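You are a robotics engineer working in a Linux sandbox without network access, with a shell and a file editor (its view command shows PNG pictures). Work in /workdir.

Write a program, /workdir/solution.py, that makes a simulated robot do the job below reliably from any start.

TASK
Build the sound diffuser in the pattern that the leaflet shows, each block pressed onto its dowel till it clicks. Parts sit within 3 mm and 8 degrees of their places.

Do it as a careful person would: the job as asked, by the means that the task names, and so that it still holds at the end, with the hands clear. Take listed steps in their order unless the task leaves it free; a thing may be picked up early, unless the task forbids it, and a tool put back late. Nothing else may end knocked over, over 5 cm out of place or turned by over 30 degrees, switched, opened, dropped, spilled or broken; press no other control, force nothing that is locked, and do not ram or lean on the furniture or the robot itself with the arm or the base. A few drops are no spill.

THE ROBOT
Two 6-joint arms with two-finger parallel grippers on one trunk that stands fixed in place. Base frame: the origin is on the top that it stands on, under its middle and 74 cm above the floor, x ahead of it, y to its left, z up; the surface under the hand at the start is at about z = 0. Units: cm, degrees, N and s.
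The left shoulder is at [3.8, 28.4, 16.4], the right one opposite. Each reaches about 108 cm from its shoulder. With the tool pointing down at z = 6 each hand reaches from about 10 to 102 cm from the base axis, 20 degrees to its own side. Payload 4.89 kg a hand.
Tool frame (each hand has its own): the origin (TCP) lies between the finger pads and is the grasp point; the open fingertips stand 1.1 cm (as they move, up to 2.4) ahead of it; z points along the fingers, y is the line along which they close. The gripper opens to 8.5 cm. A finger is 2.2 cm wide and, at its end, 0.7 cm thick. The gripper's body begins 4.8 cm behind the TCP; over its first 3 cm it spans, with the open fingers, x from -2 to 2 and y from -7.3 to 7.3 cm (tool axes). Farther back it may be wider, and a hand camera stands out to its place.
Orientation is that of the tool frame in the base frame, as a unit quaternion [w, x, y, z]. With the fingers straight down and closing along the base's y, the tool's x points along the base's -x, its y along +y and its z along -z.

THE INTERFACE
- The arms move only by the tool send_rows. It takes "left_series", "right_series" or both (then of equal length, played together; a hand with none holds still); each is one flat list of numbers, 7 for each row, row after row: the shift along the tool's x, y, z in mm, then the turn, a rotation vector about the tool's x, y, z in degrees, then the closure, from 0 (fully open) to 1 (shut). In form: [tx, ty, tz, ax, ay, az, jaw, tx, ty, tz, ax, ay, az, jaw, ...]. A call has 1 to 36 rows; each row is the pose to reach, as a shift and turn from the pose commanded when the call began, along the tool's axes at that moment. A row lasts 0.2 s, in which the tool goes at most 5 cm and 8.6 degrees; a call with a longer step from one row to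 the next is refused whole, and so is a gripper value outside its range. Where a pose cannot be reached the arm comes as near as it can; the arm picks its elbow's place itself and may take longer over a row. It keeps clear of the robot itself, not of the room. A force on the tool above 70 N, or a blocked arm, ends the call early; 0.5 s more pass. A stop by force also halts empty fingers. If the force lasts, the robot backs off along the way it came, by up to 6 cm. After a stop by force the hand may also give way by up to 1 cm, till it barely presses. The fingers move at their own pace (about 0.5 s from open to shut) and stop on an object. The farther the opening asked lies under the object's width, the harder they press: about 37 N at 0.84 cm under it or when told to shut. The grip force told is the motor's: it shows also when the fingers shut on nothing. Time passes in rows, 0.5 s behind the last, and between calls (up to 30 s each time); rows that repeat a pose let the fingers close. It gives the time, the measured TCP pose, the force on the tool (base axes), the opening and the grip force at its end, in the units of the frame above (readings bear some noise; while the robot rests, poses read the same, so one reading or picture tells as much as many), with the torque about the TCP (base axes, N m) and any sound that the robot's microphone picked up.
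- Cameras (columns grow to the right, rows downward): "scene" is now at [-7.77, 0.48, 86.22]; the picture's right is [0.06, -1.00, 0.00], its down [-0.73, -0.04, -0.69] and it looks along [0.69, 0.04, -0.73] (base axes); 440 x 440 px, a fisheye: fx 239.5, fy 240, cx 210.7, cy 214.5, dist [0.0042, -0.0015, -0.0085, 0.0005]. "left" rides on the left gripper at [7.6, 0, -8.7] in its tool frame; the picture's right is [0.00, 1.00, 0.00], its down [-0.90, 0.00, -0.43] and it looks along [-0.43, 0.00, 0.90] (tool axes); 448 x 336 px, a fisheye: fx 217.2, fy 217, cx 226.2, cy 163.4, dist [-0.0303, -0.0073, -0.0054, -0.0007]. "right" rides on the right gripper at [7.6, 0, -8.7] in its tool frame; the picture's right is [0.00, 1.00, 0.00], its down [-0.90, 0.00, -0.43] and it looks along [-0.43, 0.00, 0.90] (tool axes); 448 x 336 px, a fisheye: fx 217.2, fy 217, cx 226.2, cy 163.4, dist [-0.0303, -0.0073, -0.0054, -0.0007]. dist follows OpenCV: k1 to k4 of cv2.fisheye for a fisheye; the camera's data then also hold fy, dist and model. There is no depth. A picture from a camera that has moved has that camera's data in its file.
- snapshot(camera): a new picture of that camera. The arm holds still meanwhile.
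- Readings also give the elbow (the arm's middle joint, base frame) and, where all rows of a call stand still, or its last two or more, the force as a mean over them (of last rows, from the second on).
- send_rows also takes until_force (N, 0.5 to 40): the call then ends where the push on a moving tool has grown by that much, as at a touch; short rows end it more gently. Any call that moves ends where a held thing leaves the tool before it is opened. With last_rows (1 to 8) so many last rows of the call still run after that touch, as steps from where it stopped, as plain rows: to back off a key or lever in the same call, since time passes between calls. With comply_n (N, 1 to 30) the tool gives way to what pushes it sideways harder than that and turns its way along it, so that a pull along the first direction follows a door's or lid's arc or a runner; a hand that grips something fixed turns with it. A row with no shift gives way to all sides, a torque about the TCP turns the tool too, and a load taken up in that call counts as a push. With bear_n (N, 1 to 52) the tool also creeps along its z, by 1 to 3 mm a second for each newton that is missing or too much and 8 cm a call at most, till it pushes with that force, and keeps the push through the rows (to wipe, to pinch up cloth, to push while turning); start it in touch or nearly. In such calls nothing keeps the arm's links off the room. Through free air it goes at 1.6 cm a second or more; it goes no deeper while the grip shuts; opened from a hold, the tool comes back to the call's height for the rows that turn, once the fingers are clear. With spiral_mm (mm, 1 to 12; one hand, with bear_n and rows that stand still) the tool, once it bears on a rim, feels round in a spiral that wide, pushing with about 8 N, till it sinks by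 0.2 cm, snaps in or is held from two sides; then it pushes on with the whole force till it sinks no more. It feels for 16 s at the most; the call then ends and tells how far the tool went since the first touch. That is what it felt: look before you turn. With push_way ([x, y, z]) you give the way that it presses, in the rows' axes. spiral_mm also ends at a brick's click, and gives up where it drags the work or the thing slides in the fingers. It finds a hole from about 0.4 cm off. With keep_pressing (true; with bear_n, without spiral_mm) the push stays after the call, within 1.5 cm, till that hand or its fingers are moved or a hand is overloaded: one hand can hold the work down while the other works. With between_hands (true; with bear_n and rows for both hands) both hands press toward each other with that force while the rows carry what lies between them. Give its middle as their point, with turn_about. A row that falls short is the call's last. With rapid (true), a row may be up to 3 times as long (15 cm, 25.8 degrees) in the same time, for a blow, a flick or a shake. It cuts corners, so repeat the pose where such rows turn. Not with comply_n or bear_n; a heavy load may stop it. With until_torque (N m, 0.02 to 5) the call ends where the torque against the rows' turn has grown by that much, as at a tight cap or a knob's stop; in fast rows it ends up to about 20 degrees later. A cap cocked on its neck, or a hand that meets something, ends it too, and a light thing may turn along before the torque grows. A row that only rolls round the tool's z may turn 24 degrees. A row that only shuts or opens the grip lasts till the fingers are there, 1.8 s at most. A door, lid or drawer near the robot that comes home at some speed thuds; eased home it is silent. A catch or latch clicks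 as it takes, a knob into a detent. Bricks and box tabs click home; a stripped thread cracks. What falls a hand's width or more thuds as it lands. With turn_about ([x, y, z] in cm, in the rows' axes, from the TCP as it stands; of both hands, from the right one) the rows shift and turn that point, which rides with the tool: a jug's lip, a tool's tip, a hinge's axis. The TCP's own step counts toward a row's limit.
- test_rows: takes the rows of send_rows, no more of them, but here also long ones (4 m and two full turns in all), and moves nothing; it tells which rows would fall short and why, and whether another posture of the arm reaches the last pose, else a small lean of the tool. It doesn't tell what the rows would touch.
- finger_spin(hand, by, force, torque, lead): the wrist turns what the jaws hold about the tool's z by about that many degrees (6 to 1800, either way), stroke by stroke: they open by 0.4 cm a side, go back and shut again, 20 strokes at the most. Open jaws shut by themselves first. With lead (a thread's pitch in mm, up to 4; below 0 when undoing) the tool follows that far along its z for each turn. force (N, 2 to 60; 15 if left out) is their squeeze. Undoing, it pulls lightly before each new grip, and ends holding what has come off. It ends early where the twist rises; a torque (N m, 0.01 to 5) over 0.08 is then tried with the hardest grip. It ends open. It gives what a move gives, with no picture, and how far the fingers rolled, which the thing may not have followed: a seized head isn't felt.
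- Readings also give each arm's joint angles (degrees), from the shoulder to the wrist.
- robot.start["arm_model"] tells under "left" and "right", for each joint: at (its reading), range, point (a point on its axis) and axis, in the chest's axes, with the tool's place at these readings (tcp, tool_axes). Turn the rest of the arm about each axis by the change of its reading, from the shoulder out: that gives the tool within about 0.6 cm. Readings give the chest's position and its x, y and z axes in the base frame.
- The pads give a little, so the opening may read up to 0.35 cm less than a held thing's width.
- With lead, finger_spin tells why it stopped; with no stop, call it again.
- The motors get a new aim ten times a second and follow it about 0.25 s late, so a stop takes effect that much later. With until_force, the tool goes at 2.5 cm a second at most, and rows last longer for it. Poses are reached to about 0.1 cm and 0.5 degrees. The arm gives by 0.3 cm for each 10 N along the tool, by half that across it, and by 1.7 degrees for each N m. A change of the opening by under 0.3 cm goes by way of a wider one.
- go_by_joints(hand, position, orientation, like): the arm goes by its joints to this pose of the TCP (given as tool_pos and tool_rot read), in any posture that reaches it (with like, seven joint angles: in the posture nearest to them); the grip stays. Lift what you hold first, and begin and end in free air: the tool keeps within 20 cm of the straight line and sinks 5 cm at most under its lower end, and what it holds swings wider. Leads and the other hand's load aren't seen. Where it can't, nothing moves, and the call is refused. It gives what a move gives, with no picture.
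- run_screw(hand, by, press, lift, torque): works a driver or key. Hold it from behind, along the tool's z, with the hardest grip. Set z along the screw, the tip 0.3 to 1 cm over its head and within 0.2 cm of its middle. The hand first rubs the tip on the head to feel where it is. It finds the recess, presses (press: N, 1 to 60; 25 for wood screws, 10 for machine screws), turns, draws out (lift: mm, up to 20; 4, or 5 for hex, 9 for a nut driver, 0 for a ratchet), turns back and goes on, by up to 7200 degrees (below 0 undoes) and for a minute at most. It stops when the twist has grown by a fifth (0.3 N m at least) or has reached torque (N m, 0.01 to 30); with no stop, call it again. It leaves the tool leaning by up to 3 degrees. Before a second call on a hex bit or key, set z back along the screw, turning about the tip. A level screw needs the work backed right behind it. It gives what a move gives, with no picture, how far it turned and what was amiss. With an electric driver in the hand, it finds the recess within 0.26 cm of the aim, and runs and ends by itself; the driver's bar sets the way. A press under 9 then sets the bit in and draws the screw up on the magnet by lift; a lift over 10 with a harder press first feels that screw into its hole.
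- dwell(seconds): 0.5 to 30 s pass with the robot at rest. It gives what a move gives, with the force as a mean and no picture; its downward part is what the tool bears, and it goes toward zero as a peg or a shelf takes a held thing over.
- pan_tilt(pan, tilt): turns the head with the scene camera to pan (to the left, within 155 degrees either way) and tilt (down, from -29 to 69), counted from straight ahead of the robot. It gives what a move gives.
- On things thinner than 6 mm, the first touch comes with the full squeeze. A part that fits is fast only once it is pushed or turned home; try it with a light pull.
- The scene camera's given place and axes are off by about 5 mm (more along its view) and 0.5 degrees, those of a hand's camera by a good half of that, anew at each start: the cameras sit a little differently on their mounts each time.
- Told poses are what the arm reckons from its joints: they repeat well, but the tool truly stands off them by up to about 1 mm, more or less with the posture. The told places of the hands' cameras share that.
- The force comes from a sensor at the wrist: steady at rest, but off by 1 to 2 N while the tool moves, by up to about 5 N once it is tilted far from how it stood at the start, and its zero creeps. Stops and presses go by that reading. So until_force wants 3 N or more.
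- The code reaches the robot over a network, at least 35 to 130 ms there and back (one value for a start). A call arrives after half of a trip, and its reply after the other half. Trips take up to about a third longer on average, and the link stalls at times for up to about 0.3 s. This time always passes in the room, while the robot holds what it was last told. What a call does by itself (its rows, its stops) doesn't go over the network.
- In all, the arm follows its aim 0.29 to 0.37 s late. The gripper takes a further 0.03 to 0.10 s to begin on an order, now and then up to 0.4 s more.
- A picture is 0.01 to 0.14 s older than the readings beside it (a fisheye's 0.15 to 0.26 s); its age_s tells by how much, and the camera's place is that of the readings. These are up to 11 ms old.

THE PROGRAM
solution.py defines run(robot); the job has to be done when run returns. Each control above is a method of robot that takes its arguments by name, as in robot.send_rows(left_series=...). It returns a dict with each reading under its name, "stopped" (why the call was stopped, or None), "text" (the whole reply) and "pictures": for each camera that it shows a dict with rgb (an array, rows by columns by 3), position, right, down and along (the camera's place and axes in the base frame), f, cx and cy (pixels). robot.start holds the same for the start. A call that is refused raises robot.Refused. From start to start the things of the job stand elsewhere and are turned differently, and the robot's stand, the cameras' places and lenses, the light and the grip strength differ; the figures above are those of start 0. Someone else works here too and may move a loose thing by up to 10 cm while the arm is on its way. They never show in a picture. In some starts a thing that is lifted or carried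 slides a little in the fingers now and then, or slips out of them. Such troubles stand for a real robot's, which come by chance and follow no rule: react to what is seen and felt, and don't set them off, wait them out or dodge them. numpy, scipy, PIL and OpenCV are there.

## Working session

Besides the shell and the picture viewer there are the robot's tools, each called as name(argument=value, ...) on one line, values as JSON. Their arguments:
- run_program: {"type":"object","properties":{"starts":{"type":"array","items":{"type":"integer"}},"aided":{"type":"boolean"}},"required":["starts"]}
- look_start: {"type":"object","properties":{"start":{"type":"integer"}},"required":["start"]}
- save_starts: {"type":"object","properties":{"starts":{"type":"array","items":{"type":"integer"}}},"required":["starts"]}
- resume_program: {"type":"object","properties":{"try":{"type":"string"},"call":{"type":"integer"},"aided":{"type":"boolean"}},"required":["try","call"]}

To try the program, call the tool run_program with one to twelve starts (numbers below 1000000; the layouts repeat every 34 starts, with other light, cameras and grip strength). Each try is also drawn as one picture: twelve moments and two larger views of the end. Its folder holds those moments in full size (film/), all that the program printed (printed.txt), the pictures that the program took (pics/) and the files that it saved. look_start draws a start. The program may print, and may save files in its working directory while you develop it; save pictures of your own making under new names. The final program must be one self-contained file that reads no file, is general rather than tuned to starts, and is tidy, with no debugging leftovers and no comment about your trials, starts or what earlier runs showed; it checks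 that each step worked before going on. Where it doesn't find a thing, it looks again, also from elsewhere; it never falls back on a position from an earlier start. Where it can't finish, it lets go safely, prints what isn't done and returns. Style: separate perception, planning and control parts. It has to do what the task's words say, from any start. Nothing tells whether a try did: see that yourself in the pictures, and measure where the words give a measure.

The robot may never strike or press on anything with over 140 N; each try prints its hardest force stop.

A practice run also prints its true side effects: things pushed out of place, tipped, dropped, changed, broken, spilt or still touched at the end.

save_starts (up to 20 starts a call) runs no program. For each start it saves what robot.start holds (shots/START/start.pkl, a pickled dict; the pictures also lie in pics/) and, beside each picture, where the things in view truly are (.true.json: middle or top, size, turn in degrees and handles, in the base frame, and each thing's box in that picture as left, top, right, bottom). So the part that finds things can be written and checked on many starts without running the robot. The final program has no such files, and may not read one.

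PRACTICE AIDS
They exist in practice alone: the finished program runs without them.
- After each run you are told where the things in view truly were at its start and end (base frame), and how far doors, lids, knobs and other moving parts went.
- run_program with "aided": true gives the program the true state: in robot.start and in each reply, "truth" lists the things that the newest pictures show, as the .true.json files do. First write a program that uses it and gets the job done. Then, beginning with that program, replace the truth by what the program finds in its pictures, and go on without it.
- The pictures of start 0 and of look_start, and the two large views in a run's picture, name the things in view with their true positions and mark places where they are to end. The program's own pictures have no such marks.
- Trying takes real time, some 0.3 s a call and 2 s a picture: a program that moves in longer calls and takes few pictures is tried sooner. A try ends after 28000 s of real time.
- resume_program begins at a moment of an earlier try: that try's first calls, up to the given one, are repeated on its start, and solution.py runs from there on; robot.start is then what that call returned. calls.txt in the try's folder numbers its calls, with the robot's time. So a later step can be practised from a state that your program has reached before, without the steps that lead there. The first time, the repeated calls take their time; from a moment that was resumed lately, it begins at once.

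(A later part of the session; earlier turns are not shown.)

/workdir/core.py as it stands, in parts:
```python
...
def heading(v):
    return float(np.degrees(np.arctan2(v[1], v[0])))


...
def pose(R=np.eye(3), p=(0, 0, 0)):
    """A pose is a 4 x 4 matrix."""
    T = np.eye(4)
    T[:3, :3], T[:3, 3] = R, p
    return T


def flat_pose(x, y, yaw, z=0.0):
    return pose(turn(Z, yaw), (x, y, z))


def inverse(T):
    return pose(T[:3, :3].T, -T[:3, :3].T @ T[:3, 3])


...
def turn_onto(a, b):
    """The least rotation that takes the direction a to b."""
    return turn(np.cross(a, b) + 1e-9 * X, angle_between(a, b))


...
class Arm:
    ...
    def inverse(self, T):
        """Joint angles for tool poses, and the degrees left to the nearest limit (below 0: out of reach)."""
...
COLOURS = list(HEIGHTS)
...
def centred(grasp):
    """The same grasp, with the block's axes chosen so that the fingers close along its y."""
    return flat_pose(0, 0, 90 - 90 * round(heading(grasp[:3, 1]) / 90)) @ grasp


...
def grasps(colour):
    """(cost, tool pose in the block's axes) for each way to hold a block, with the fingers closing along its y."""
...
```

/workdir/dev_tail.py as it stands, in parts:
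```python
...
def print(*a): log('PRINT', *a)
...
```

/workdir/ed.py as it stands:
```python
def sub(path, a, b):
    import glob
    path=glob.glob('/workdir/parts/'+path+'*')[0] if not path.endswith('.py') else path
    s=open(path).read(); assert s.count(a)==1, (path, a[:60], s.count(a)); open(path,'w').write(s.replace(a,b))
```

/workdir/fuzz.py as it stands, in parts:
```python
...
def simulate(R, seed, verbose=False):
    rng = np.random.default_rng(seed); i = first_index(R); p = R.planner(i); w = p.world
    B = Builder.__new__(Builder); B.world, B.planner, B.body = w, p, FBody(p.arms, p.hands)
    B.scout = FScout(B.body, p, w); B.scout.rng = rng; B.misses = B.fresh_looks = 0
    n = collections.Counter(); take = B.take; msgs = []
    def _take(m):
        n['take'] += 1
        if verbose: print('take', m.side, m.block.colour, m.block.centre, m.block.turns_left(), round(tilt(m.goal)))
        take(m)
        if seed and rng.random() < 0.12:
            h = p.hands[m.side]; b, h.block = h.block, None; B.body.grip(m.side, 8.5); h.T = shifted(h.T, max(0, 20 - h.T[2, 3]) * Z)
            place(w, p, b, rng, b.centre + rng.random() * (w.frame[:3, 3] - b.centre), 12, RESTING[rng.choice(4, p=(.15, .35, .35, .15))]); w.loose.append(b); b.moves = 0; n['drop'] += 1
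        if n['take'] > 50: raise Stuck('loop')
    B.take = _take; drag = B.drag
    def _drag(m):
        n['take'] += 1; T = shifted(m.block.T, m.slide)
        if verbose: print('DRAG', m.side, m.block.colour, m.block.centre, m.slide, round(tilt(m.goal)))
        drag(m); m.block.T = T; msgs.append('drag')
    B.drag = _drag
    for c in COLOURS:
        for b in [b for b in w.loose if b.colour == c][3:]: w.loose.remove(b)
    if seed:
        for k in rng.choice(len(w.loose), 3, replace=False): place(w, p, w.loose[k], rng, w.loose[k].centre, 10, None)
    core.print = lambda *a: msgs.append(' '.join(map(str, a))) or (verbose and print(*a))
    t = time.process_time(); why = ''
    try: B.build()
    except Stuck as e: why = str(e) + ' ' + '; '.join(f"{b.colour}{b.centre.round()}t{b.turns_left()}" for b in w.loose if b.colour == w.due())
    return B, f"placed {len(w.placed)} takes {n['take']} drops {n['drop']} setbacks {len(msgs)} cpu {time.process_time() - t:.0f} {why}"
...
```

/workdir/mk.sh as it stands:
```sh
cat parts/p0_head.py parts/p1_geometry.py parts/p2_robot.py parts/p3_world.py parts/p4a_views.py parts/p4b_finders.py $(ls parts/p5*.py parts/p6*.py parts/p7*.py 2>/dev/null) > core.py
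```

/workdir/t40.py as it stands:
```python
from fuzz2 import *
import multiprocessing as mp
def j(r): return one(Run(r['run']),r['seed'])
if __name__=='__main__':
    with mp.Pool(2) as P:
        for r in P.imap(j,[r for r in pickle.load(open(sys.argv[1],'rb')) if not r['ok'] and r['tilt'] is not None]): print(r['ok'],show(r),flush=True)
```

```bash
cd /workdir; for s in 9 20 25 16 10 7; do echo == $s; grep -E "ASKEW|GRIP|CRASH|PRINT|  held" runs/041_start$s/log.txt | grep -v "Not done\|experiment" | cut -c1-150 | awk '/held/{if(h++)next} /ASKEW/{h=0} {print}'; done
```

```text
== 9
[117 p31] ASKEW orange[ 19.8  -24.45   3.14] t12 s0.87 skew 0 tilt 15 open 7.4
[126 p31]   GRIP w 4.5 F [0.7, 0.3, 0.0] [-0.02, 0.09, 0.01]
[128 p32]   held orange 0.42 85 [ 0.01 -0.   -0.06] [-0.01 -0.17  0.05]
[151 p34] ASKEW cream[42.7  43.9   2.03] t17 s0.93 skew 0 tilt 15 open 7.4
[159 p34]   GRIP w 4.5 F [0.1, 1.3, 0.6] [-0.14, -0.01, 0.01]
[161 p35]   held cream 0.9 68 [0.04 0.06 0.22] [-0.1  18.35 -0.14]
[183 p37] ASKEW cream[ 38.52 -18.73   2.28] t22 s0.93 skew 10 tilt 4 open 7.4
[191 p37]   GRIP w 4.77 F [0.0, 1.1, 3.2] [-0.13, 0.03, 0.0]
[193 p38]   held cream 0.73 71 [-0.17  0.05 -0.09] [-0.2   6.65  0.23]
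[214 p40] ASKEW cream[19.34 38.27  1.79] t18 s0.91 skew 0 tilt 32 open 7.4
[223 p40]   GRIP w 4.5 F [-0.8, 0.2, -0.3] [-0.01, -0.07, -0.04]
[225 p41]   held cream 0.94 36 [-0.6  -0.04 -0.56] [ 0.06 -0.02  0.1 ]
== 20
[117 p31] ASKEW blue[25.2   1.17  4.65] t15 s0.98 skew 11 tilt 9 open 7.4
[125 p31]   GRIP w 4.48 F [-1.0, -1.7, 3.3] [0.1, -0.08, -0.01]
[128 p31] PRINT Trying again: the right hand didn't arrive: stopped in row 7 (right hand): the held thing left the tool; the commanded pose is now the
[128 p31] PRINT The blue block has slipped out of the right hand.
[152 p35] ASKEW blue[36.58 34.67  4.25] t19 s0.95 skew 19 tilt 15 open 7.4
[160 p35]   GRIP w 4.48 F [-0.6, 0.9, 0.2] [-0.11, -0.09, 0.03]
[162 p35] PRINT Trying again: the left hand didn't arrive: stopped in row 7 (left hand): the held thing left the tool; the commanded pose is now the m
[162 p35] PRINT The blue block has slipped out of the left hand.
[192 p39] ASKEW blue[23.8   0.26  4.42] t19 s0.96 skew 0 tilt 0 open 7.4
[201 p39]   GRIP w 4.52 F [0.1, 0.2, 0.4] [-0.03, 0.01, 0.0]
[203 p40]   held blue 0.99 89 [0.67 0.07 0.15] [ -0.14 -17.74   0.13]
[223 p42] ASKEW orange[36.38  2.47  3.59] t22 s0.95 skew 9 tilt 5 open 7.4
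[232 p42]   GRIP w 4.52 F [-0.1, -0.8, 3.2] [0.02, 0.07, 0.01]
[234 p43]   held orange 0.98 88 [-0.13  0.07  0.22] [-0.19  3.8   0.06]
== 25
[123 p31] ASKEW blue[56.3  41.05  4.6 ] t11 s0.92 skew 1 tilt 8 open 7.4
[132 p31]   GRIP w 4.49 F [0.4, 0.7, 0.6] [-0.14, 0.04, 0.01]
[134 p32]   held blue 1.0 101 [-0.15 -0.03 -0.06] [0.01 9.1  0.07]
[155 p34] ASKEW orange[ 57.01 -44.35   3.11] t18 s0.98 skew 18 tilt 0 open 7.4
[163 p34]   GRIP w 4.52 F [0.8, -0.4, 0.5] [0.06, 0.02, -0.01]
[165 p35]   held orange 0.99 85 [ 0.06 -0.05  0.31] [ 0.11 10.78 -0.08]
[187 p37] ASKEW orange[19.42 29.45  3.4 ] t12 s0.88 skew 9 tilt 23 open 7.4
[195 p37]   GRIP w 4.52 F [1.1, 1.1, 1.0] [-0.17, 0.1, 0.07]
[197 p38]   held orange 0.94 47 [-0.19 -0.07  0.05] [ 0.25 -0.05 -0.11]
[215 p40] ASKEW cream[55.3  28.38  2.11] t11 s0.84 skew 9 tilt 7 open 7.4
[223 p40]   GRIP w 4.72 F [1.4, 0.9, 5.2] [-0.12, 0.03, -0.02]
[225 p41]   held cream 0.71 71 [ 0.04 -0.12 -0.13] [0.09 0.09 0.16]
== 16
[186 p40] ASKEW orange[20.22 27.11  3.23] t18 s0.83 skew 0 tilt 32 open 7.4
[195 p40]   GRIP w 4.48 F [0.4, -0.4, 1.5] [0.01, -0.06, 0.0]
[197 p41]   held orange 0.84 43 [-0.36  0.01  0.03] [-0.03 -0.07  0.01]
== 10
[112 p31] ASKEW cream[ 32.24 -36.92   2.31] t17 s0.89 skew 3 tilt 19 open 7.4
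[120 p31]   GRIP w 0.0 F [-0.7, -0.9, 1.2] [0.12, -0.15, -0.04]
[124 p31] PRINT Trying again: the cream block wasn't grasped
== 7
[121 p31] ASKEW cream[45.21 11.31  2.06] t17 s0.90 skew 0 tilt 0 open 7.4
[129 p31]   GRIP w 4.48 F [0.1, -0.1, 0.0] [0.0, 0.02, 0.01]
[131 p32]   held cream 0.89 69 [0.22 0.03 0.2 ] [-0.03 16.53 -0.01]
```

```bash
cd /workdir; grep -n "centred" parts/*.py; python3 - <<'E'
from ed import sub
sub('p5', '''def centred(grasp):
    """The same grasp, with the block's axes chosen so that the fingers close along its y."""
    return flat_pose(0, 0, 90 - 90 * round(heading(grasp[:3, 1]) / 90)) @ grasp
''', '''def squared(grasp):
    """A grasp once the shut fingers have set the block square between them, with its y along the way they close."""
    grasp = flat_pose(0, 0, 90 - 90 * round(heading(grasp[:3, 1]) / 90)) @ grasp
    return pose(turn_onto(grasp[:3, 1], Y) @ grasp[:3, :3], grasp[:3, 3] * (1, 0, 1))
''')
sub('p5', '''    grasp: np.ndarray = None  # the tool's pose in that block's axes, once it is held
    lift: list = None
''', '''    lift: list = None  # poses that take the block up
''')
sub('p5', '''opening, block, centred(inverse(block.T) @ T), lift)''', '''opening, block, lift)''')
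sub('p7', '''block, move.grasp, 0''', '''block, squared(inverse(block.T) @ move.goal), 0''')
E
sh mk.sh; grep -n "centred\|Move(" parts/*.py; python3 - <<'E'
from core import *
print(max(np.abs(squared(flat_pose(0,0,s)@g)-g).max() for c in COLOURS for _,g in grasps(c) for s in (0,90,180,270)))
E
sed -i 's/B.scout = FScout(B.body, p, w); B.scout.rng = rng;/B.body.pops = []; B.scout = FScout(B.body, p, w); B.scout.rng = rng;/' fuzz.py
python3 t40.py f2a.pkl; (time python3 fuzz.py 0 3) 2>&1 | tail -20
```

```text
parts/p5_planning.py:45:def centred(grasp):
parts/p5_planning.py:345:                    return legs and Move(side, legs, T, opening, block, centred(inverse(block.T) @ T), lift)
parts/p5_planning.py:309:                    return legs and Move(side, legs)
parts/p5_planning.py:345:                    return legs and Move(side, legs, T, opening, block, lift)
parts/p5_planning.py:422:                    return Move(side, legs, T, 0, block, slide=slide)
parts/p5_planning.py:505:                return Move(side, legs, T, cell=cell)
parts/p5_planning.py:532:                return Move(side, legs, T)
parts/p5_planning.py:581:                    return Move(side, legs, tools[i])
parts/p6_control.py:163:    if legs and make_way(body, planner, Move(side, legs)):
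1.998090807797806e-06
True 038_start172 18 orange [  9. -63.   2.] t90 edge0 desk-68 drdrtrtrtr cpu16
True 038_start173 27 blue [ 21. -51.   2.] t90 edge0 desk-63 drdrtrtrtr cpu13
True 030_start106 29 orange [ 17. -49.   2.] t90 edge0 desk-74 drdrtrtr cpu11
False 038_start176 20 blue [ 16. -38.   4.] t0 edge0 desk-64  cpu33
True 038_start178 11 orange [ 23. -44.   3.] t83 edge19 desk-58 trtrtr cpu3
True 038_start178 16 orange [ 24. -44.   3.] t86 edge18 desk-58 trtrtr cpu3
True 038_start182 0 cream [ 55. -46.   2.] t90 edge0 desk-64 trtr cpu2
True 034_start151 15 cream [ 55. -17.   3.] t88 edge22 desk-58 trtr cpu3
True 035_start154 1 blue [39. -8.  3.] t88 edge19 desk-53 trtr cpu4
True 035_start154 25 black [ 23. -38.   3.] t82 edge11 desk-53 drtrtrtr cpu7
False 035_start156 1 blue [ 10. -32.   2.] t90 edge0 desk-74  cpu5
True 035_start166 1 blue [33. 36.  3.] t90 edge0 desk-54 tltl cpu2
True 037_start167 15 black [ 32. -41.   3.] t87 edge9 desk-54 tltrtr cpu3
False 037_start169 14 cream [16. 46.  2.] t0 edge0 desk-64  cpu9
Still running in the background as job /tmp/bash_jobs.1000/9783c1b04baa (pid 16495).
```

```bash
cd /workdir; cat /tmp/bash_jobs.1000/9783c1b04baa/rc 2>/dev/null; tail -n 120 /tmp/bash_jobs.1000/9783c1b04baa/stdout; tail -n 20 /tmp/bash_jobs.1000/9783c1b04baa/stderr
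```

```text
parts/p5_planning.py:45:def centred(grasp):
parts/p5_planning.py:345:                    return legs and Move(side, legs, T, opening, block, centred(inverse(block.T) @ T), lift)
parts/p5_planning.py:309:                    return legs and Move(side, legs)
parts/p5_planning.py:345:                    return legs and Move(side, legs, T, opening, block, lift)
parts/p5_planning.py:422:                    return Move(side, legs, T, 0, block, slide=slide)
parts/p5_planning.py:505:                return Move(side, legs, T, cell=cell)
parts/p5_planning.py:532:                return Move(side, legs, T)
parts/p5_planning.py:581:                    return Move(side, legs, tools[i])
parts/p6_control.py:163:    if legs and make_way(body, planner, Move(side, legs)):
1.998090807797806e-06
True 038_start172 18 orange [  9. -63.   2.] t90 edge0 desk-68 drdrtrtrtr cpu16
True 038_start173 27 blue [ 21. -51.   2.] t90 edge0 desk-63 drdrtrtrtr cpu13
True 030_start106 29 orange [ 17. -49.   2.] t90 edge0 desk-74 drdrtrtr cpu11
False 038_start176 20 blue [ 16. -38.   4.] t0 edge0 desk-64  cpu33
True 038_start178 11 orange [ 23. -44.   3.] t83 edge19 desk-58 trtrtr cpu3
True 038_start178 16 orange [ 24. -44.   3.] t86 edge18 desk-58 trtrtr cpu3
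True 038_start182 0 cream [ 55. -46.   2.] t90 edge0 desk-64 trtr cpu2
True 034_start151 15 cream [ 55. -17.   3.] t88 edge22 desk-58 trtr cpu3
True 035_start154 1 blue [39. -8.  3.] t88 edge19 desk-53 trtr cpu4
True 035_start154 25 black [ 23. -38.   3.] t82 edge11 desk-53 drtrtrtr cpu7
False 035_start156 1 blue [ 10. -32.   2.] t90 edge0 desk-74  cpu5
True 035_start166 1 blue [33. 36.  3.] t90 edge0 desk-54 tltl cpu2
True 037_start167 15 black [ 32. -41.   3.] t87 edge9 desk-54 tltrtr cpu3
False 037_start169 14 cream [16. 46.  2.] t0 edge0 desk-64  cpu9
```

```bash
cd /workdir; cat fuzz.py; ps aux | grep fuzz | head
```

```text
"""Planner-only simulation of the job on surveyed worlds, with random moves and drops."""
import os; os.environ['OMP_NUM_THREADS']='1'; os.environ['OPENBLAS_NUM_THREADS']='1'
from dv import *
import core, collections, traceback
class FBody(Body):
    def __init__(s, arms, hands):
        s.arms, s.hands, s.jaws, s.clicked, s.reading = arms, hands, dict.fromkeys(SIDES, 0.0), False, {'stopped': None}
    def measured(s, side): return s.hands[side].T
    def width(s, side): return s.hands[side].opening
    def send(s, side, poses, **o): s.hands[side].T = poses[-1]; return True
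    def follow(s, side, legs, stride=4.6, **o): s.hands[side].T = legs[-1][-1]; return True
    def holds_block(s, side): return s.jaws[side] == 1
    def look(s, c): return None
    def wipe(s, side, d): s.hands[side].T = shifted(s.hands[side].T, d)
    def feel(s, side, poses, force, stride=0.5):
        if force == 4: s.hands[side].T = shifted(poses[-1], 1.6 * Z); return True
        if force == 12: s.hands[side].T = shifted(poses[-1], 0.7 * Z); s.clicked = True; return True
        s.hands[side].T = poses[-1]; return False
class FScout(Scout):
    def survey(s): pass
    def find_blocks(s): pass
    def review(s, *a): pass
    def track_held(s, *a): pass
    def track_block(s, b, v):
        if not b.ends_known and b.turns_left() == 1 and s.rng.random() < 0.5: b.turn_ends()
        b.ends_known = True
    def seek_hole(s, b): b.ends_sought = True; s.track_block(b, None)
core.track_frame = lambda v, w, o=(): w.frame
def place(w, p, b, rng, near, radius, lying):
    others = [x for x in w.loose if x is not b] + w.frame_boxes() + w.placed_boxes() + w.leaflet_boxes()
    for _ in range(300):
        c = near[:2] + radius * rng.uniform(0.2, 1) * compass(360)[rng.integers(360)][:2]
        R = turn(Z, rng.uniform(0, 360)) @ (b.T[:3, :3] if lying is None else lying)
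        if np.abs(R[2]).max() < 0.99: R = turn(Z, rng.uniform(0, 360))
        e = np.abs(R) @ b.half; T = pose(R, (*c, e[2])); pts = apply(T, block_outline(b.colour, 1.1).points)
        on = [(Box(x.T, (*BOARD_SIZE[:2], 99)).distance(pts) < 0) for x in w.boards]
        if any(0 < o.mean() < 0.7 for o in on): continue
        if any(o.any() for o in on): T[2, 3] += 1.1; pts = pts + 1.1 * Z
        if not (12 < c[0] < 64 and w.desk[0] + 5 < c[1] < w.desk[1] - 9): continue
        if min(x.distance(pts).min() for x in others) < 0.3: continue
        if sphere_gap(np.column_stack([pts, 0 * pts[:, 0]]), np.concatenate([p.fixtures()] + [p.body_spheres(k) for k in SIDES])) < 1: continue
        if any(Box(T, 2 * b.half).distance(a.shoulder_ball(p.joints(k)[:1]))[0] < 8.7 for k, a in p.arms.items()): continue
        b.T = T; return
def first_index(R): return next(i for i, s in enumerate(R.S) if s['state']['pattern'])
def simulate(R, seed, verbose=False):
    rng = np.random.default_rng(seed); i = first_index(R); p = R.planner(i); w = p.world
    B = Builder.__new__(Builder); B.world, B.planner, B.body = w, p, FBody(p.arms, p.hands)
    B.body.pops = []; B.scout = FScout(B.body, p, w); B.scout.rng = rng; B.misses = B.fresh_looks = 0
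    n = collections.Counter(); take = B.take; msgs = []
    def _take(m):
        n['take'] += 1
        if verbose: print('take', m.side, m.block.colour, m.block.centre, m.block.turns_left(), round(tilt(m.goal)))
        take(m)
        if seed and rng.random() < 0.12:
            h = p.hands[m.side]; b, h.block = h.block, None; B.body.grip(m.side, 8.5); h.T = shifted(h.T, max(0, 20 - h.T[2, 3]) * Z)
            place(w, p, b, rng, b.centre + rng.random() * (w.frame[:3, 3] - b.centre), 12, RESTING[rng.choice(4, p=(.15, .35, .35, .15))]); w.loose.append(b); b.moves = 0; n['drop'] += 1
        if n['take'] > 50: raise Stuck('loop')
    B.take = _take; drag = B.drag
    def _drag(m):
        n['take'] += 1; T = shifted(m.block.T, m.slide)
        if verbose: print('DRAG', m.side, m.block.colour, m.block.centre, m.slide, round(tilt(m.goal)))
        drag(m); m.block.T = T; msgs.append('drag')
    B.drag = _drag
    for c in COLOURS:
        for b in [b for b in w.loose if b.colour == c][3:]: w.loose.remove(b)
    if seed:
        for k in rng.choice(len(w.loose), 3, replace=False): place(w, p, w.loose[k], rng, w.loose[k].centre, 10, None)
    core.print = lambda *a: msgs.append(' '.join(map(str, a))) or (verbose and print(*a))
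    t = time.process_time(); why = ''
    try: B.build()
    except Stuck as e: why = str(e) + ' ' + '; '.join(f"{b.colour}{b.centre.round()}t{b.turns_left()}" for b in w.loose if b.colour == w.due())
    return B, f"placed {len(w.placed)} takes {n['take']} drops {n['drop']} setbacks {len(msgs)} cpu {time.process_time() - t:.0f} {why}"
def worlds():
    best = {}
    for d in sorted(glob.glob('runs/*/dev.pkl')): best[int(d.split('start')[1].split('/')[0]) % 34] = d.split('/')[1]
    return best
def job(a):
    name, seeds = a; R = Run(name); out = []
    for s in seeds:
        try: out.append((name, s, simulate(R, s)[1]))
        except Exception: out.append((name, s, 'CRASH ' + traceback.format_exc()[-300:]))
    return out
if __name__ == '__main__':
    import multiprocessing as mp
    seeds = range(int(sys.argv[1]), int(sys.argv[2])); W = worlds()
    names = [W[int(k)] for k in sys.argv[3:]] or [W[k] for k in sorted(W)]
    tot = []
    with mp.Pool(2) as P:
        for out in P.imap(job, [(n, seeds) for n in names]):
            for name, s, r in out:
                f = r.split(); tot.append(f)
                if f[0] == 'CRASH' or f[1] != '12' or int(f[3]) - 2 * int(f[5]) > 20 or int(f[7]) > 3: print(name, s, r, flush=True)
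    ok = [f for f in tot if f[1] == '12']; print(len(ok), 'of', len(tot), 'mean takes', np.mean([int(f[3]) for f in ok]).round(1), 'cpu', np.mean([int(f[9]) for f in ok]).round())
agent    16663  0.0  0.0   4320  2684 ?        S    09:50   0:00 grep fuzz
```

```bash
cd /workdir; cat parts/p0_head* parts/p1_geometry* parts/p2_robot* | head -n 520
```

```text
"""Builds the sound diffuser: twelve blocks go onto the dowels of the frame, as the leaflet shows.

Parts: geometry, the robot's model, the world model, perception, planning, control, and the job itself.
Units are cm, degrees and N, in the base frame.
"""
import contextlib
import functools
import itertools
import re
from dataclasses import dataclass

import cv2
import numpy as np
from scipy import ndimage
from scipy.optimize import least_squares
from scipy.spatial.transform import Rotation

# ======================================================================================
# Geometry
# ======================================================================================
X, Y, Z = np.eye(3)
DOWN = np.diag([-1.0, 1.0, -1.0])  # tool axes with the fingers straight down


def unit(v):
    v = np.asarray(v, float)
    return v / (np.linalg.norm(v, axis=-1, keepdims=True) + 1e-12)


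def turn(axis, degrees):
    """Rotation matrix about an axis."""
    return Rotation.from_rotvec(unit(axis) * np.radians(degrees)).as_matrix()


def rotvec(R):
    """Rotation vector of a matrix, in degrees."""
    return Rotation.from_matrix(R).as_rotvec(degrees=True)


def wrap(degrees, period=360.0):
    return (degrees + period / 2) % period - period / 2


def heading(v):
    return float(np.degrees(np.arctan2(v[1], v[0])))


def angle_between(a, b):
    return float(np.degrees(np.arccos(np.clip(unit(a) @ unit(b), -1, 1))))


def pose(R=np.eye(3), p=(0, 0, 0)):
    """A pose is a 4 x 4 matrix."""
    T = np.eye(4)
    T[:3, :3], T[:3, 3] = R, p
    return T


def flat_pose(x, y, yaw, z=0.0):
    return pose(turn(Z, yaw), (x, y, z))


def inverse(T):
    return pose(T[:3, :3].T, -T[:3, :3].T @ T[:3, 3])


def shifted(T, by):
    return pose(T[:3, :3], T[:3, 3] + by)


def apply(T, points):
    return np.asarray(points, float) @ T[:3, :3].T + T[:3, 3]


def gap(A, B):
    """Distance (cm) and angle (degrees) between two poses."""
    return np.linalg.norm(A[:3, 3] - B[:3, 3]), np.linalg.norm(rotvec(A[:3, :3].T @ B[:3, :3]))


def blend(A, B, s):
    """The pose a share s of the straight way from A to B."""
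    step = Rotation.from_rotvec(s * rotvec(A[:3, :3].T @ B[:3, :3]), degrees=True).as_matrix()
    return pose(A[:3, :3] @ step, A[:3, 3] + s * (B[:3, 3] - A[:3, 3]))


def straight(A, B, cm=1.5, degrees=5.0):
    """Poses on the straight way from A to B, without A."""
    distance, angle = gap(A, B)
    n = max(1, int(np.ceil(max(distance / cm, angle / degrees))))
    return [blend(A, B, (i + 1) / n) for i in range(n)]


def grid(*axes):
    """All combinations of the given values, one for each row."""
    return np.stack(np.meshgrid(*axes, indexing="ij"), -1).reshape(-1, len(axes)).astype(float)


def compass(n):
    """n level unit vectors, evenly spread."""
    angles = np.arange(n) * 2 * np.pi / n
    return np.stack([np.cos(angles), np.sin(angles), 0 * angles], -1)


def turn_onto(a, b):
    """The least rotation that takes the direction a to b."""
    return turn(np.cross(a, b) + 1e-9 * X, angle_between(a, b))


CORNERS = grid([-1, 1], [-1, 1], [-1, 1])


class Box:
    def __init__(self, T, size):
        self.T, self.half = T, np.asarray(size, float) / 2

    @staticmethod
    def between(low, high):
        return Box(pose(p=np.add(low, high) / 2), np.subtract(high, low))

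    @property
    def centre(self):
        return self.T[:3, 3]

    def corners(self):
        return apply(self.T, CORNERS * self.half)

    def distance(self, points):
        """Signed distance of points from the surface."""
        d = np.abs((points - self.centre) @ self.T[:3, :3]) - self.half
        return np.linalg.norm(np.maximum(d, 0), axis=-1) + np.minimum(d.max(-1), 0)

    def hides(self, eye, points, grow=0.0):
        """Whether the box stands between the eye and each point."""
        R = self.T[:3, :3]
        origin, way = (eye - self.centre) @ R, (points - eye) @ R
        way = np.where(np.abs(way) < 1e-9, 1e-9, way)
        a, b = (-self.half - grow - origin) / way, (self.half + grow - origin) / way
        enter, leave = np.minimum(a, b).max(-1), np.maximum(a, b).min(-1)
        return (enter < leave) & (leave > 0) & (enter < 1)


def bead(a, b, radius, spacing=None):
    """Spheres (x, y, z, r) along a segment; a and b may be stacks of points."""
    a, b = np.asarray(a, float), np.asarray(b, float)
    length = np.linalg.norm(b - a, axis=-1).max()
    s = np.linspace(0, 1, int(np.ceil(length / (spacing or radius) - 1e-6)) + 1)[:, None]
    centres = a[..., None, :] + s * (b - a)[..., None, :]
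    return np.concatenate([centres, np.full(centres.shape[:-1] + (1,), radius)], -1)


def grown(spheres, by):
    return spheres + (0, 0, 0, by)


def sphere_gap(a, b):
    """Least gap between two sets of spheres, or between those of two stacks."""
    squares = ((a[..., :3] ** 2).sum(-1)[..., :, None] + (b[..., :3] ** 2).sum(-1)[..., None, :]
               - 2 * a[..., :3] @ np.swapaxes(b[..., :3], -1, -2))
    return (np.sqrt(np.abs(squares)) - a[..., :, None, 3] - b[..., None, :, 3]).min((-1, -2))


def moved_spheres(T, spheres):
    """Spheres carried by a pose, or by each of a stack of poses."""
    centres = spheres[:, :3] @ np.swapaxes(T[..., :3, :3], -1, -2) + T[..., None, :3, 3]
    radii = np.broadcast_to(spheres[:, 3:], centres.shape[:-1] + (1,))
    return np.concatenate([centres, radii], -1)


# ======================================================================================
# The robot's shape and kinematics
# ======================================================================================
SIDES = {"left": 1.0, "right": -1.0}
CAMERA_AT = np.array([7.6, 0.0, -8.7])  # in the tool frame
FULL_OPENING = 8.5
SHOULDER_RADIUS = 8.65
BULK = (2.2, 3.4, 1.4, 1.0)  # by this much the shoulder, upper arm, forearm and wrist are stouter than they look
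FOOT_BULK = 1.9


def tip_lead(opening):
    """How far the fingertips stand ahead of the TCP; the fingers swing on 5.7 cm links."""
    return 1.1 + np.sqrt(5.715 ** 2 - (3.76 - (FULL_OPENING - opening) / 2) ** 2) - 4.3


@functools.lru_cache(maxsize=None)
def gripper_spheres(opening):
    """Spheres that cover the gripper and its camera, in the tool frame: (pads), (all else)."""
    half, tip = opening / 2, tip_lead(opening)
    crank = (5.5 + 0.1 * opening, -5.7 - 0.3 * opening)
    pads, rest = [], [bead((0, 0, -13.5), (0, 0, -16), 4.0), bead((4.5, 0, -11.5), (6.5, 0, -10.7), 0.9),
                      [(8.15, 0, -9.9, 2.0)]]
    for s in (-1, 1):
        for x in (-0.7, 0, 0.7):
            pads.append(bead((x, s * (half + 0.4), tip - 0.4), (x, s * (half + 0.55), tip - 3.6), 0.42, 0.8))
        for x in (-1, 1):
            rest.append(bead((0.6 * x, s * (half + 1.0), tip - 4.4), (0.6 * x, s * (half + 2.1), tip - 5.0), 0.85, 1.3))
            rest.append(bead((0.6 * x, s * (half + 2.1), tip - 6.2), (0.6 * x, s * crank[0], crank[1]), 0.9, 1.5))
            rest.append(bead((1.3 * x, s * (half + 0.7), tip - 4.7), (1.3 * x, s * 1.3, -7.6), 0.7, 1.5))
        rest.append([(0, s * 1.0, -6.3, 1.5), (0, s * 4.5, -8.2, 1.2)])
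        rest.append(bead((s * 1.3, -2.4, -7.3), (s * 1.3, 2.4, -7.3), 1.3, 1.6))
    for radius, z in ((2.1, -9.0), (2.5, -11.0)):
        rest.append(np.column_stack([radius * compass(8) + z * Z, np.full(8, 1.5)]))
    return np.concatenate(pads), np.concatenate(rest)


MAST = np.concatenate([np.column_stack([3.1 * compass(8) + 1.5 * Z, np.full(8, 2.1)]), [(0, 0, 5.5, 4.0), (-6.5, 0, 9, 3.5)],
                       bead((0, 0, 12), (-9, 0, 78), 2.2, 3.0)])
BRACKET = Box.between((-6.5, -2.6, 9.0), (7.2, 2.6, 10.5))  # the plate that overhangs the mast's foot
BRACKET_SPHERES = np.concatenate([bead((-5, y, 9.75), (6.2, y, 9.75), 1.4) for y in (-1.5, 0, 1.5)])


class Arm:
    """Closed-form kinematics of one arm, with the elbow up and the wrist bent down."""

    def __init__(self, side, start):
        model = start["arm_model"][side]
        point, axis = np.array(model["point"]), np.array(model["axis"])
        self.sign = SIDES[side]
        self.base = point[0] + start["chest position"]
        inward = -self.sign * unit(axis[1])
        self.shoulder_offset = (point[1] - point[0]) @ inward
        self.elbow_offset = (point[3] - point[0]) @ inward
        self.wrist_offset = (point[5] - point[0]) @ inward
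        self.upper = np.linalg.norm(np.cross(point[3] - point[1], inward))
        self.fore = np.linalg.norm(point[4] - point[3])
        self.knuckle = abs((point[6] - point[5]) @ unit(axis[5]))
        self.hand = abs((np.array(model["tcp"]) - point[5]) @ unit(axis[6]))
        self.limits = np.delete(np.array(model["range"], float), 2, axis=0)
        self.foot = np.concatenate([bead(self.base - 15 * Z, self.base - 14 * Z, 7.6), bead(self.base - 10 * Z, self.base + 2 * Z, 6.0, 3)])

    def _axes(self, q):
        """Unit vectors along the links for joint angles q (n x 6, degrees)."""
        q = np.radians(q)
        yaw = -self.sign * q[:, 0]
        out = np.stack([np.cos(yaw), np.sin(yaw), 0 * yaw], -1)
        inward = self.sign * np.cross(out, Z)

        def leaning(a):
            return np.sin(a)[:, None] * out + np.cos(a)[:, None] * Z

        pitch = q[:, 1] + q[:, 2] - q[:, 3] + np.pi / 2
        along = np.sin(q[:, 4:5]) * leaning(pitch + np.pi / 2) + np.cos(q[:, 4:5]) * inward
        return inward, leaning(q[:, 1]), leaning(q[:, 1] + q[:, 2]), leaning(pitch), along

    def forward(self, q):
        """Tool poses (n x 4 x 4) for joint angles (n x 6)."""
        inward, upper, fore, knuckle, along = self._axes(q)
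        roll = np.radians(self.sign * q[:, 5:6])
        x = -np.cos(roll) * knuckle + np.sin(roll) * np.cross(along, knuckle)
        T = np.tile(np.eye(4), (len(q), 1, 1))
        T[:, :3, 0], T[:, :3, 1], T[:, :3, 2] = x, np.cross(along, x), along
        T[:, :3, 3] = (self.base + self.wrist_offset * inward + self.upper * upper + self.fore * fore
                       + self.knuckle * knuckle + self.hand * along)
        return T

    def inverse(self, T):
        """Joint angles for tool poses, and the degrees left to the nearest limit (below 0: out of reach)."""
        T = np.asarray(T).reshape(-1, 4, 4)
        along = T[:, :3, 2]
        wrist = T[:, :3, 3] - self.hand * along - self.base
        radius = np.hypot(wrist[:, 0], wrist[:, 1])
        swing = np.arcsin(np.clip(self.wrist_offset / (radius + 1e-9), -1, 1))
        yaw = np.arctan2(wrist[:, 1], wrist[:, 0]) + self.sign * swing
        out = np.stack([np.cos(yaw), np.sin(yaw), 0 * yaw], -1)
        inward = self.sign * np.cross(out, Z)
        bend = np.arccos(np.clip((along * inward).sum(-1), -1, 1))
        pitch = np.arctan2(-along[:, 2], (along * out).sum(-1))
        knuckle = np.sin(pitch)[:, None] * out + np.cos(pitch)[:, None] * Z
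        goal = wrist - self.knuckle * knuckle
        r, h = (goal * out).sum(-1), goal[:, 2]
        cosine = (r * r + h * h - self.upper ** 2 - self.fore ** 2) / (2 * self.upper * self.fore)
        elbow = np.arccos(np.clip(cosine, -1, 1))
        shoulder = np.arctan2(r, h) - np.arctan2(self.fore * np.sin(elbow), self.upper + self.fore * np.cos(elbow))
        x = T[:, :3, 0]
        roll = self.sign * np.arctan2((x * np.cross(along, knuckle)).sum(-1), -(x * knuckle).sum(-1))
        q = np.degrees(np.stack([-self.sign * yaw, shoulder, elbow, shoulder + elbow - pitch + np.pi / 2, bend, roll], -1))
        spare = np.minimum(q - self.limits[:, 0], self.limits[:, 1] - q).min(-1)
        singular = np.stack([80 - np.degrees(swing), q[:, 2] - 12, 72 - np.abs(q[:, 4] - 90)]).min(0)
        return q, np.minimum(spare, singular)

    def links(self, q, bulk=BULK):
        """Spheres that cover the links: (shoulder), (upper arm), (forearm), (wrist)."""
        inward, upper, fore, knuckle, along = self._axes(q)
        base = np.tile(self.base, (len(q), 1))
        shoulder = base + self.shoulder_offset * inward
        top = shoulder + self.upper * upper
        elbow = base + self.elbow_offset * inward + self.upper * upper
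        wrist = elbow + self.fore * fore
        cross = wrist + (self.wrist_offset - self.elbow_offset) * inward
        hub = cross + self.knuckle * knuckle
        groups = ([bead(base + 4 * inward, shoulder + 0.5 * inward, 6.2, 3)],
                  [bead(shoulder + 4 * upper, top, 5.2, 4)],
                  [bead(elbow, wrist, 3.9, 4), bead(elbow + inward, top + 1.5 * inward, 6.2, 4)],
                  [bead(wrist - 2 * inward, cross, 4.3, 3), bead(cross - 2 * knuckle, hub, 4.3, 3),
                   bead(hub - 2 * along, hub + 8 * along, 4.3, 3)])
        return [grown(np.concatenate(group, 1), by) for group, by in zip(groups, bulk)]

    def shoulder_ball(self, yaws):
        """Where the shoulder's bulk lies for each angle of the first joint; it reaches down to the taller blocks."""
        return self.base + self.shoulder_offset * self._axes(np.pad(yaws[:, None], ((0, 0), (0, 5))))[0]

    def spheres(self, poses, opening, bulk=BULK):
        """Spheres that cover all that moves of the arm, for each of the tool's poses."""
        poses = np.reshape(poses, (-1, 4, 4))
        hand = moved_spheres(poses, np.concatenate(gripper_spheres(round(opening, 1))))
        return np.concatenate(self.links(self.inverse(poses)[0], bulk) + [hand], 1)


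@dataclass
class Hand:
    T: np.ndarray  # the commanded pose
    opening: float = FULL_OPENING
    block: object = None  # what it holds
    grasp: np.ndarray = None  # the tool's pose in that block's axes
```

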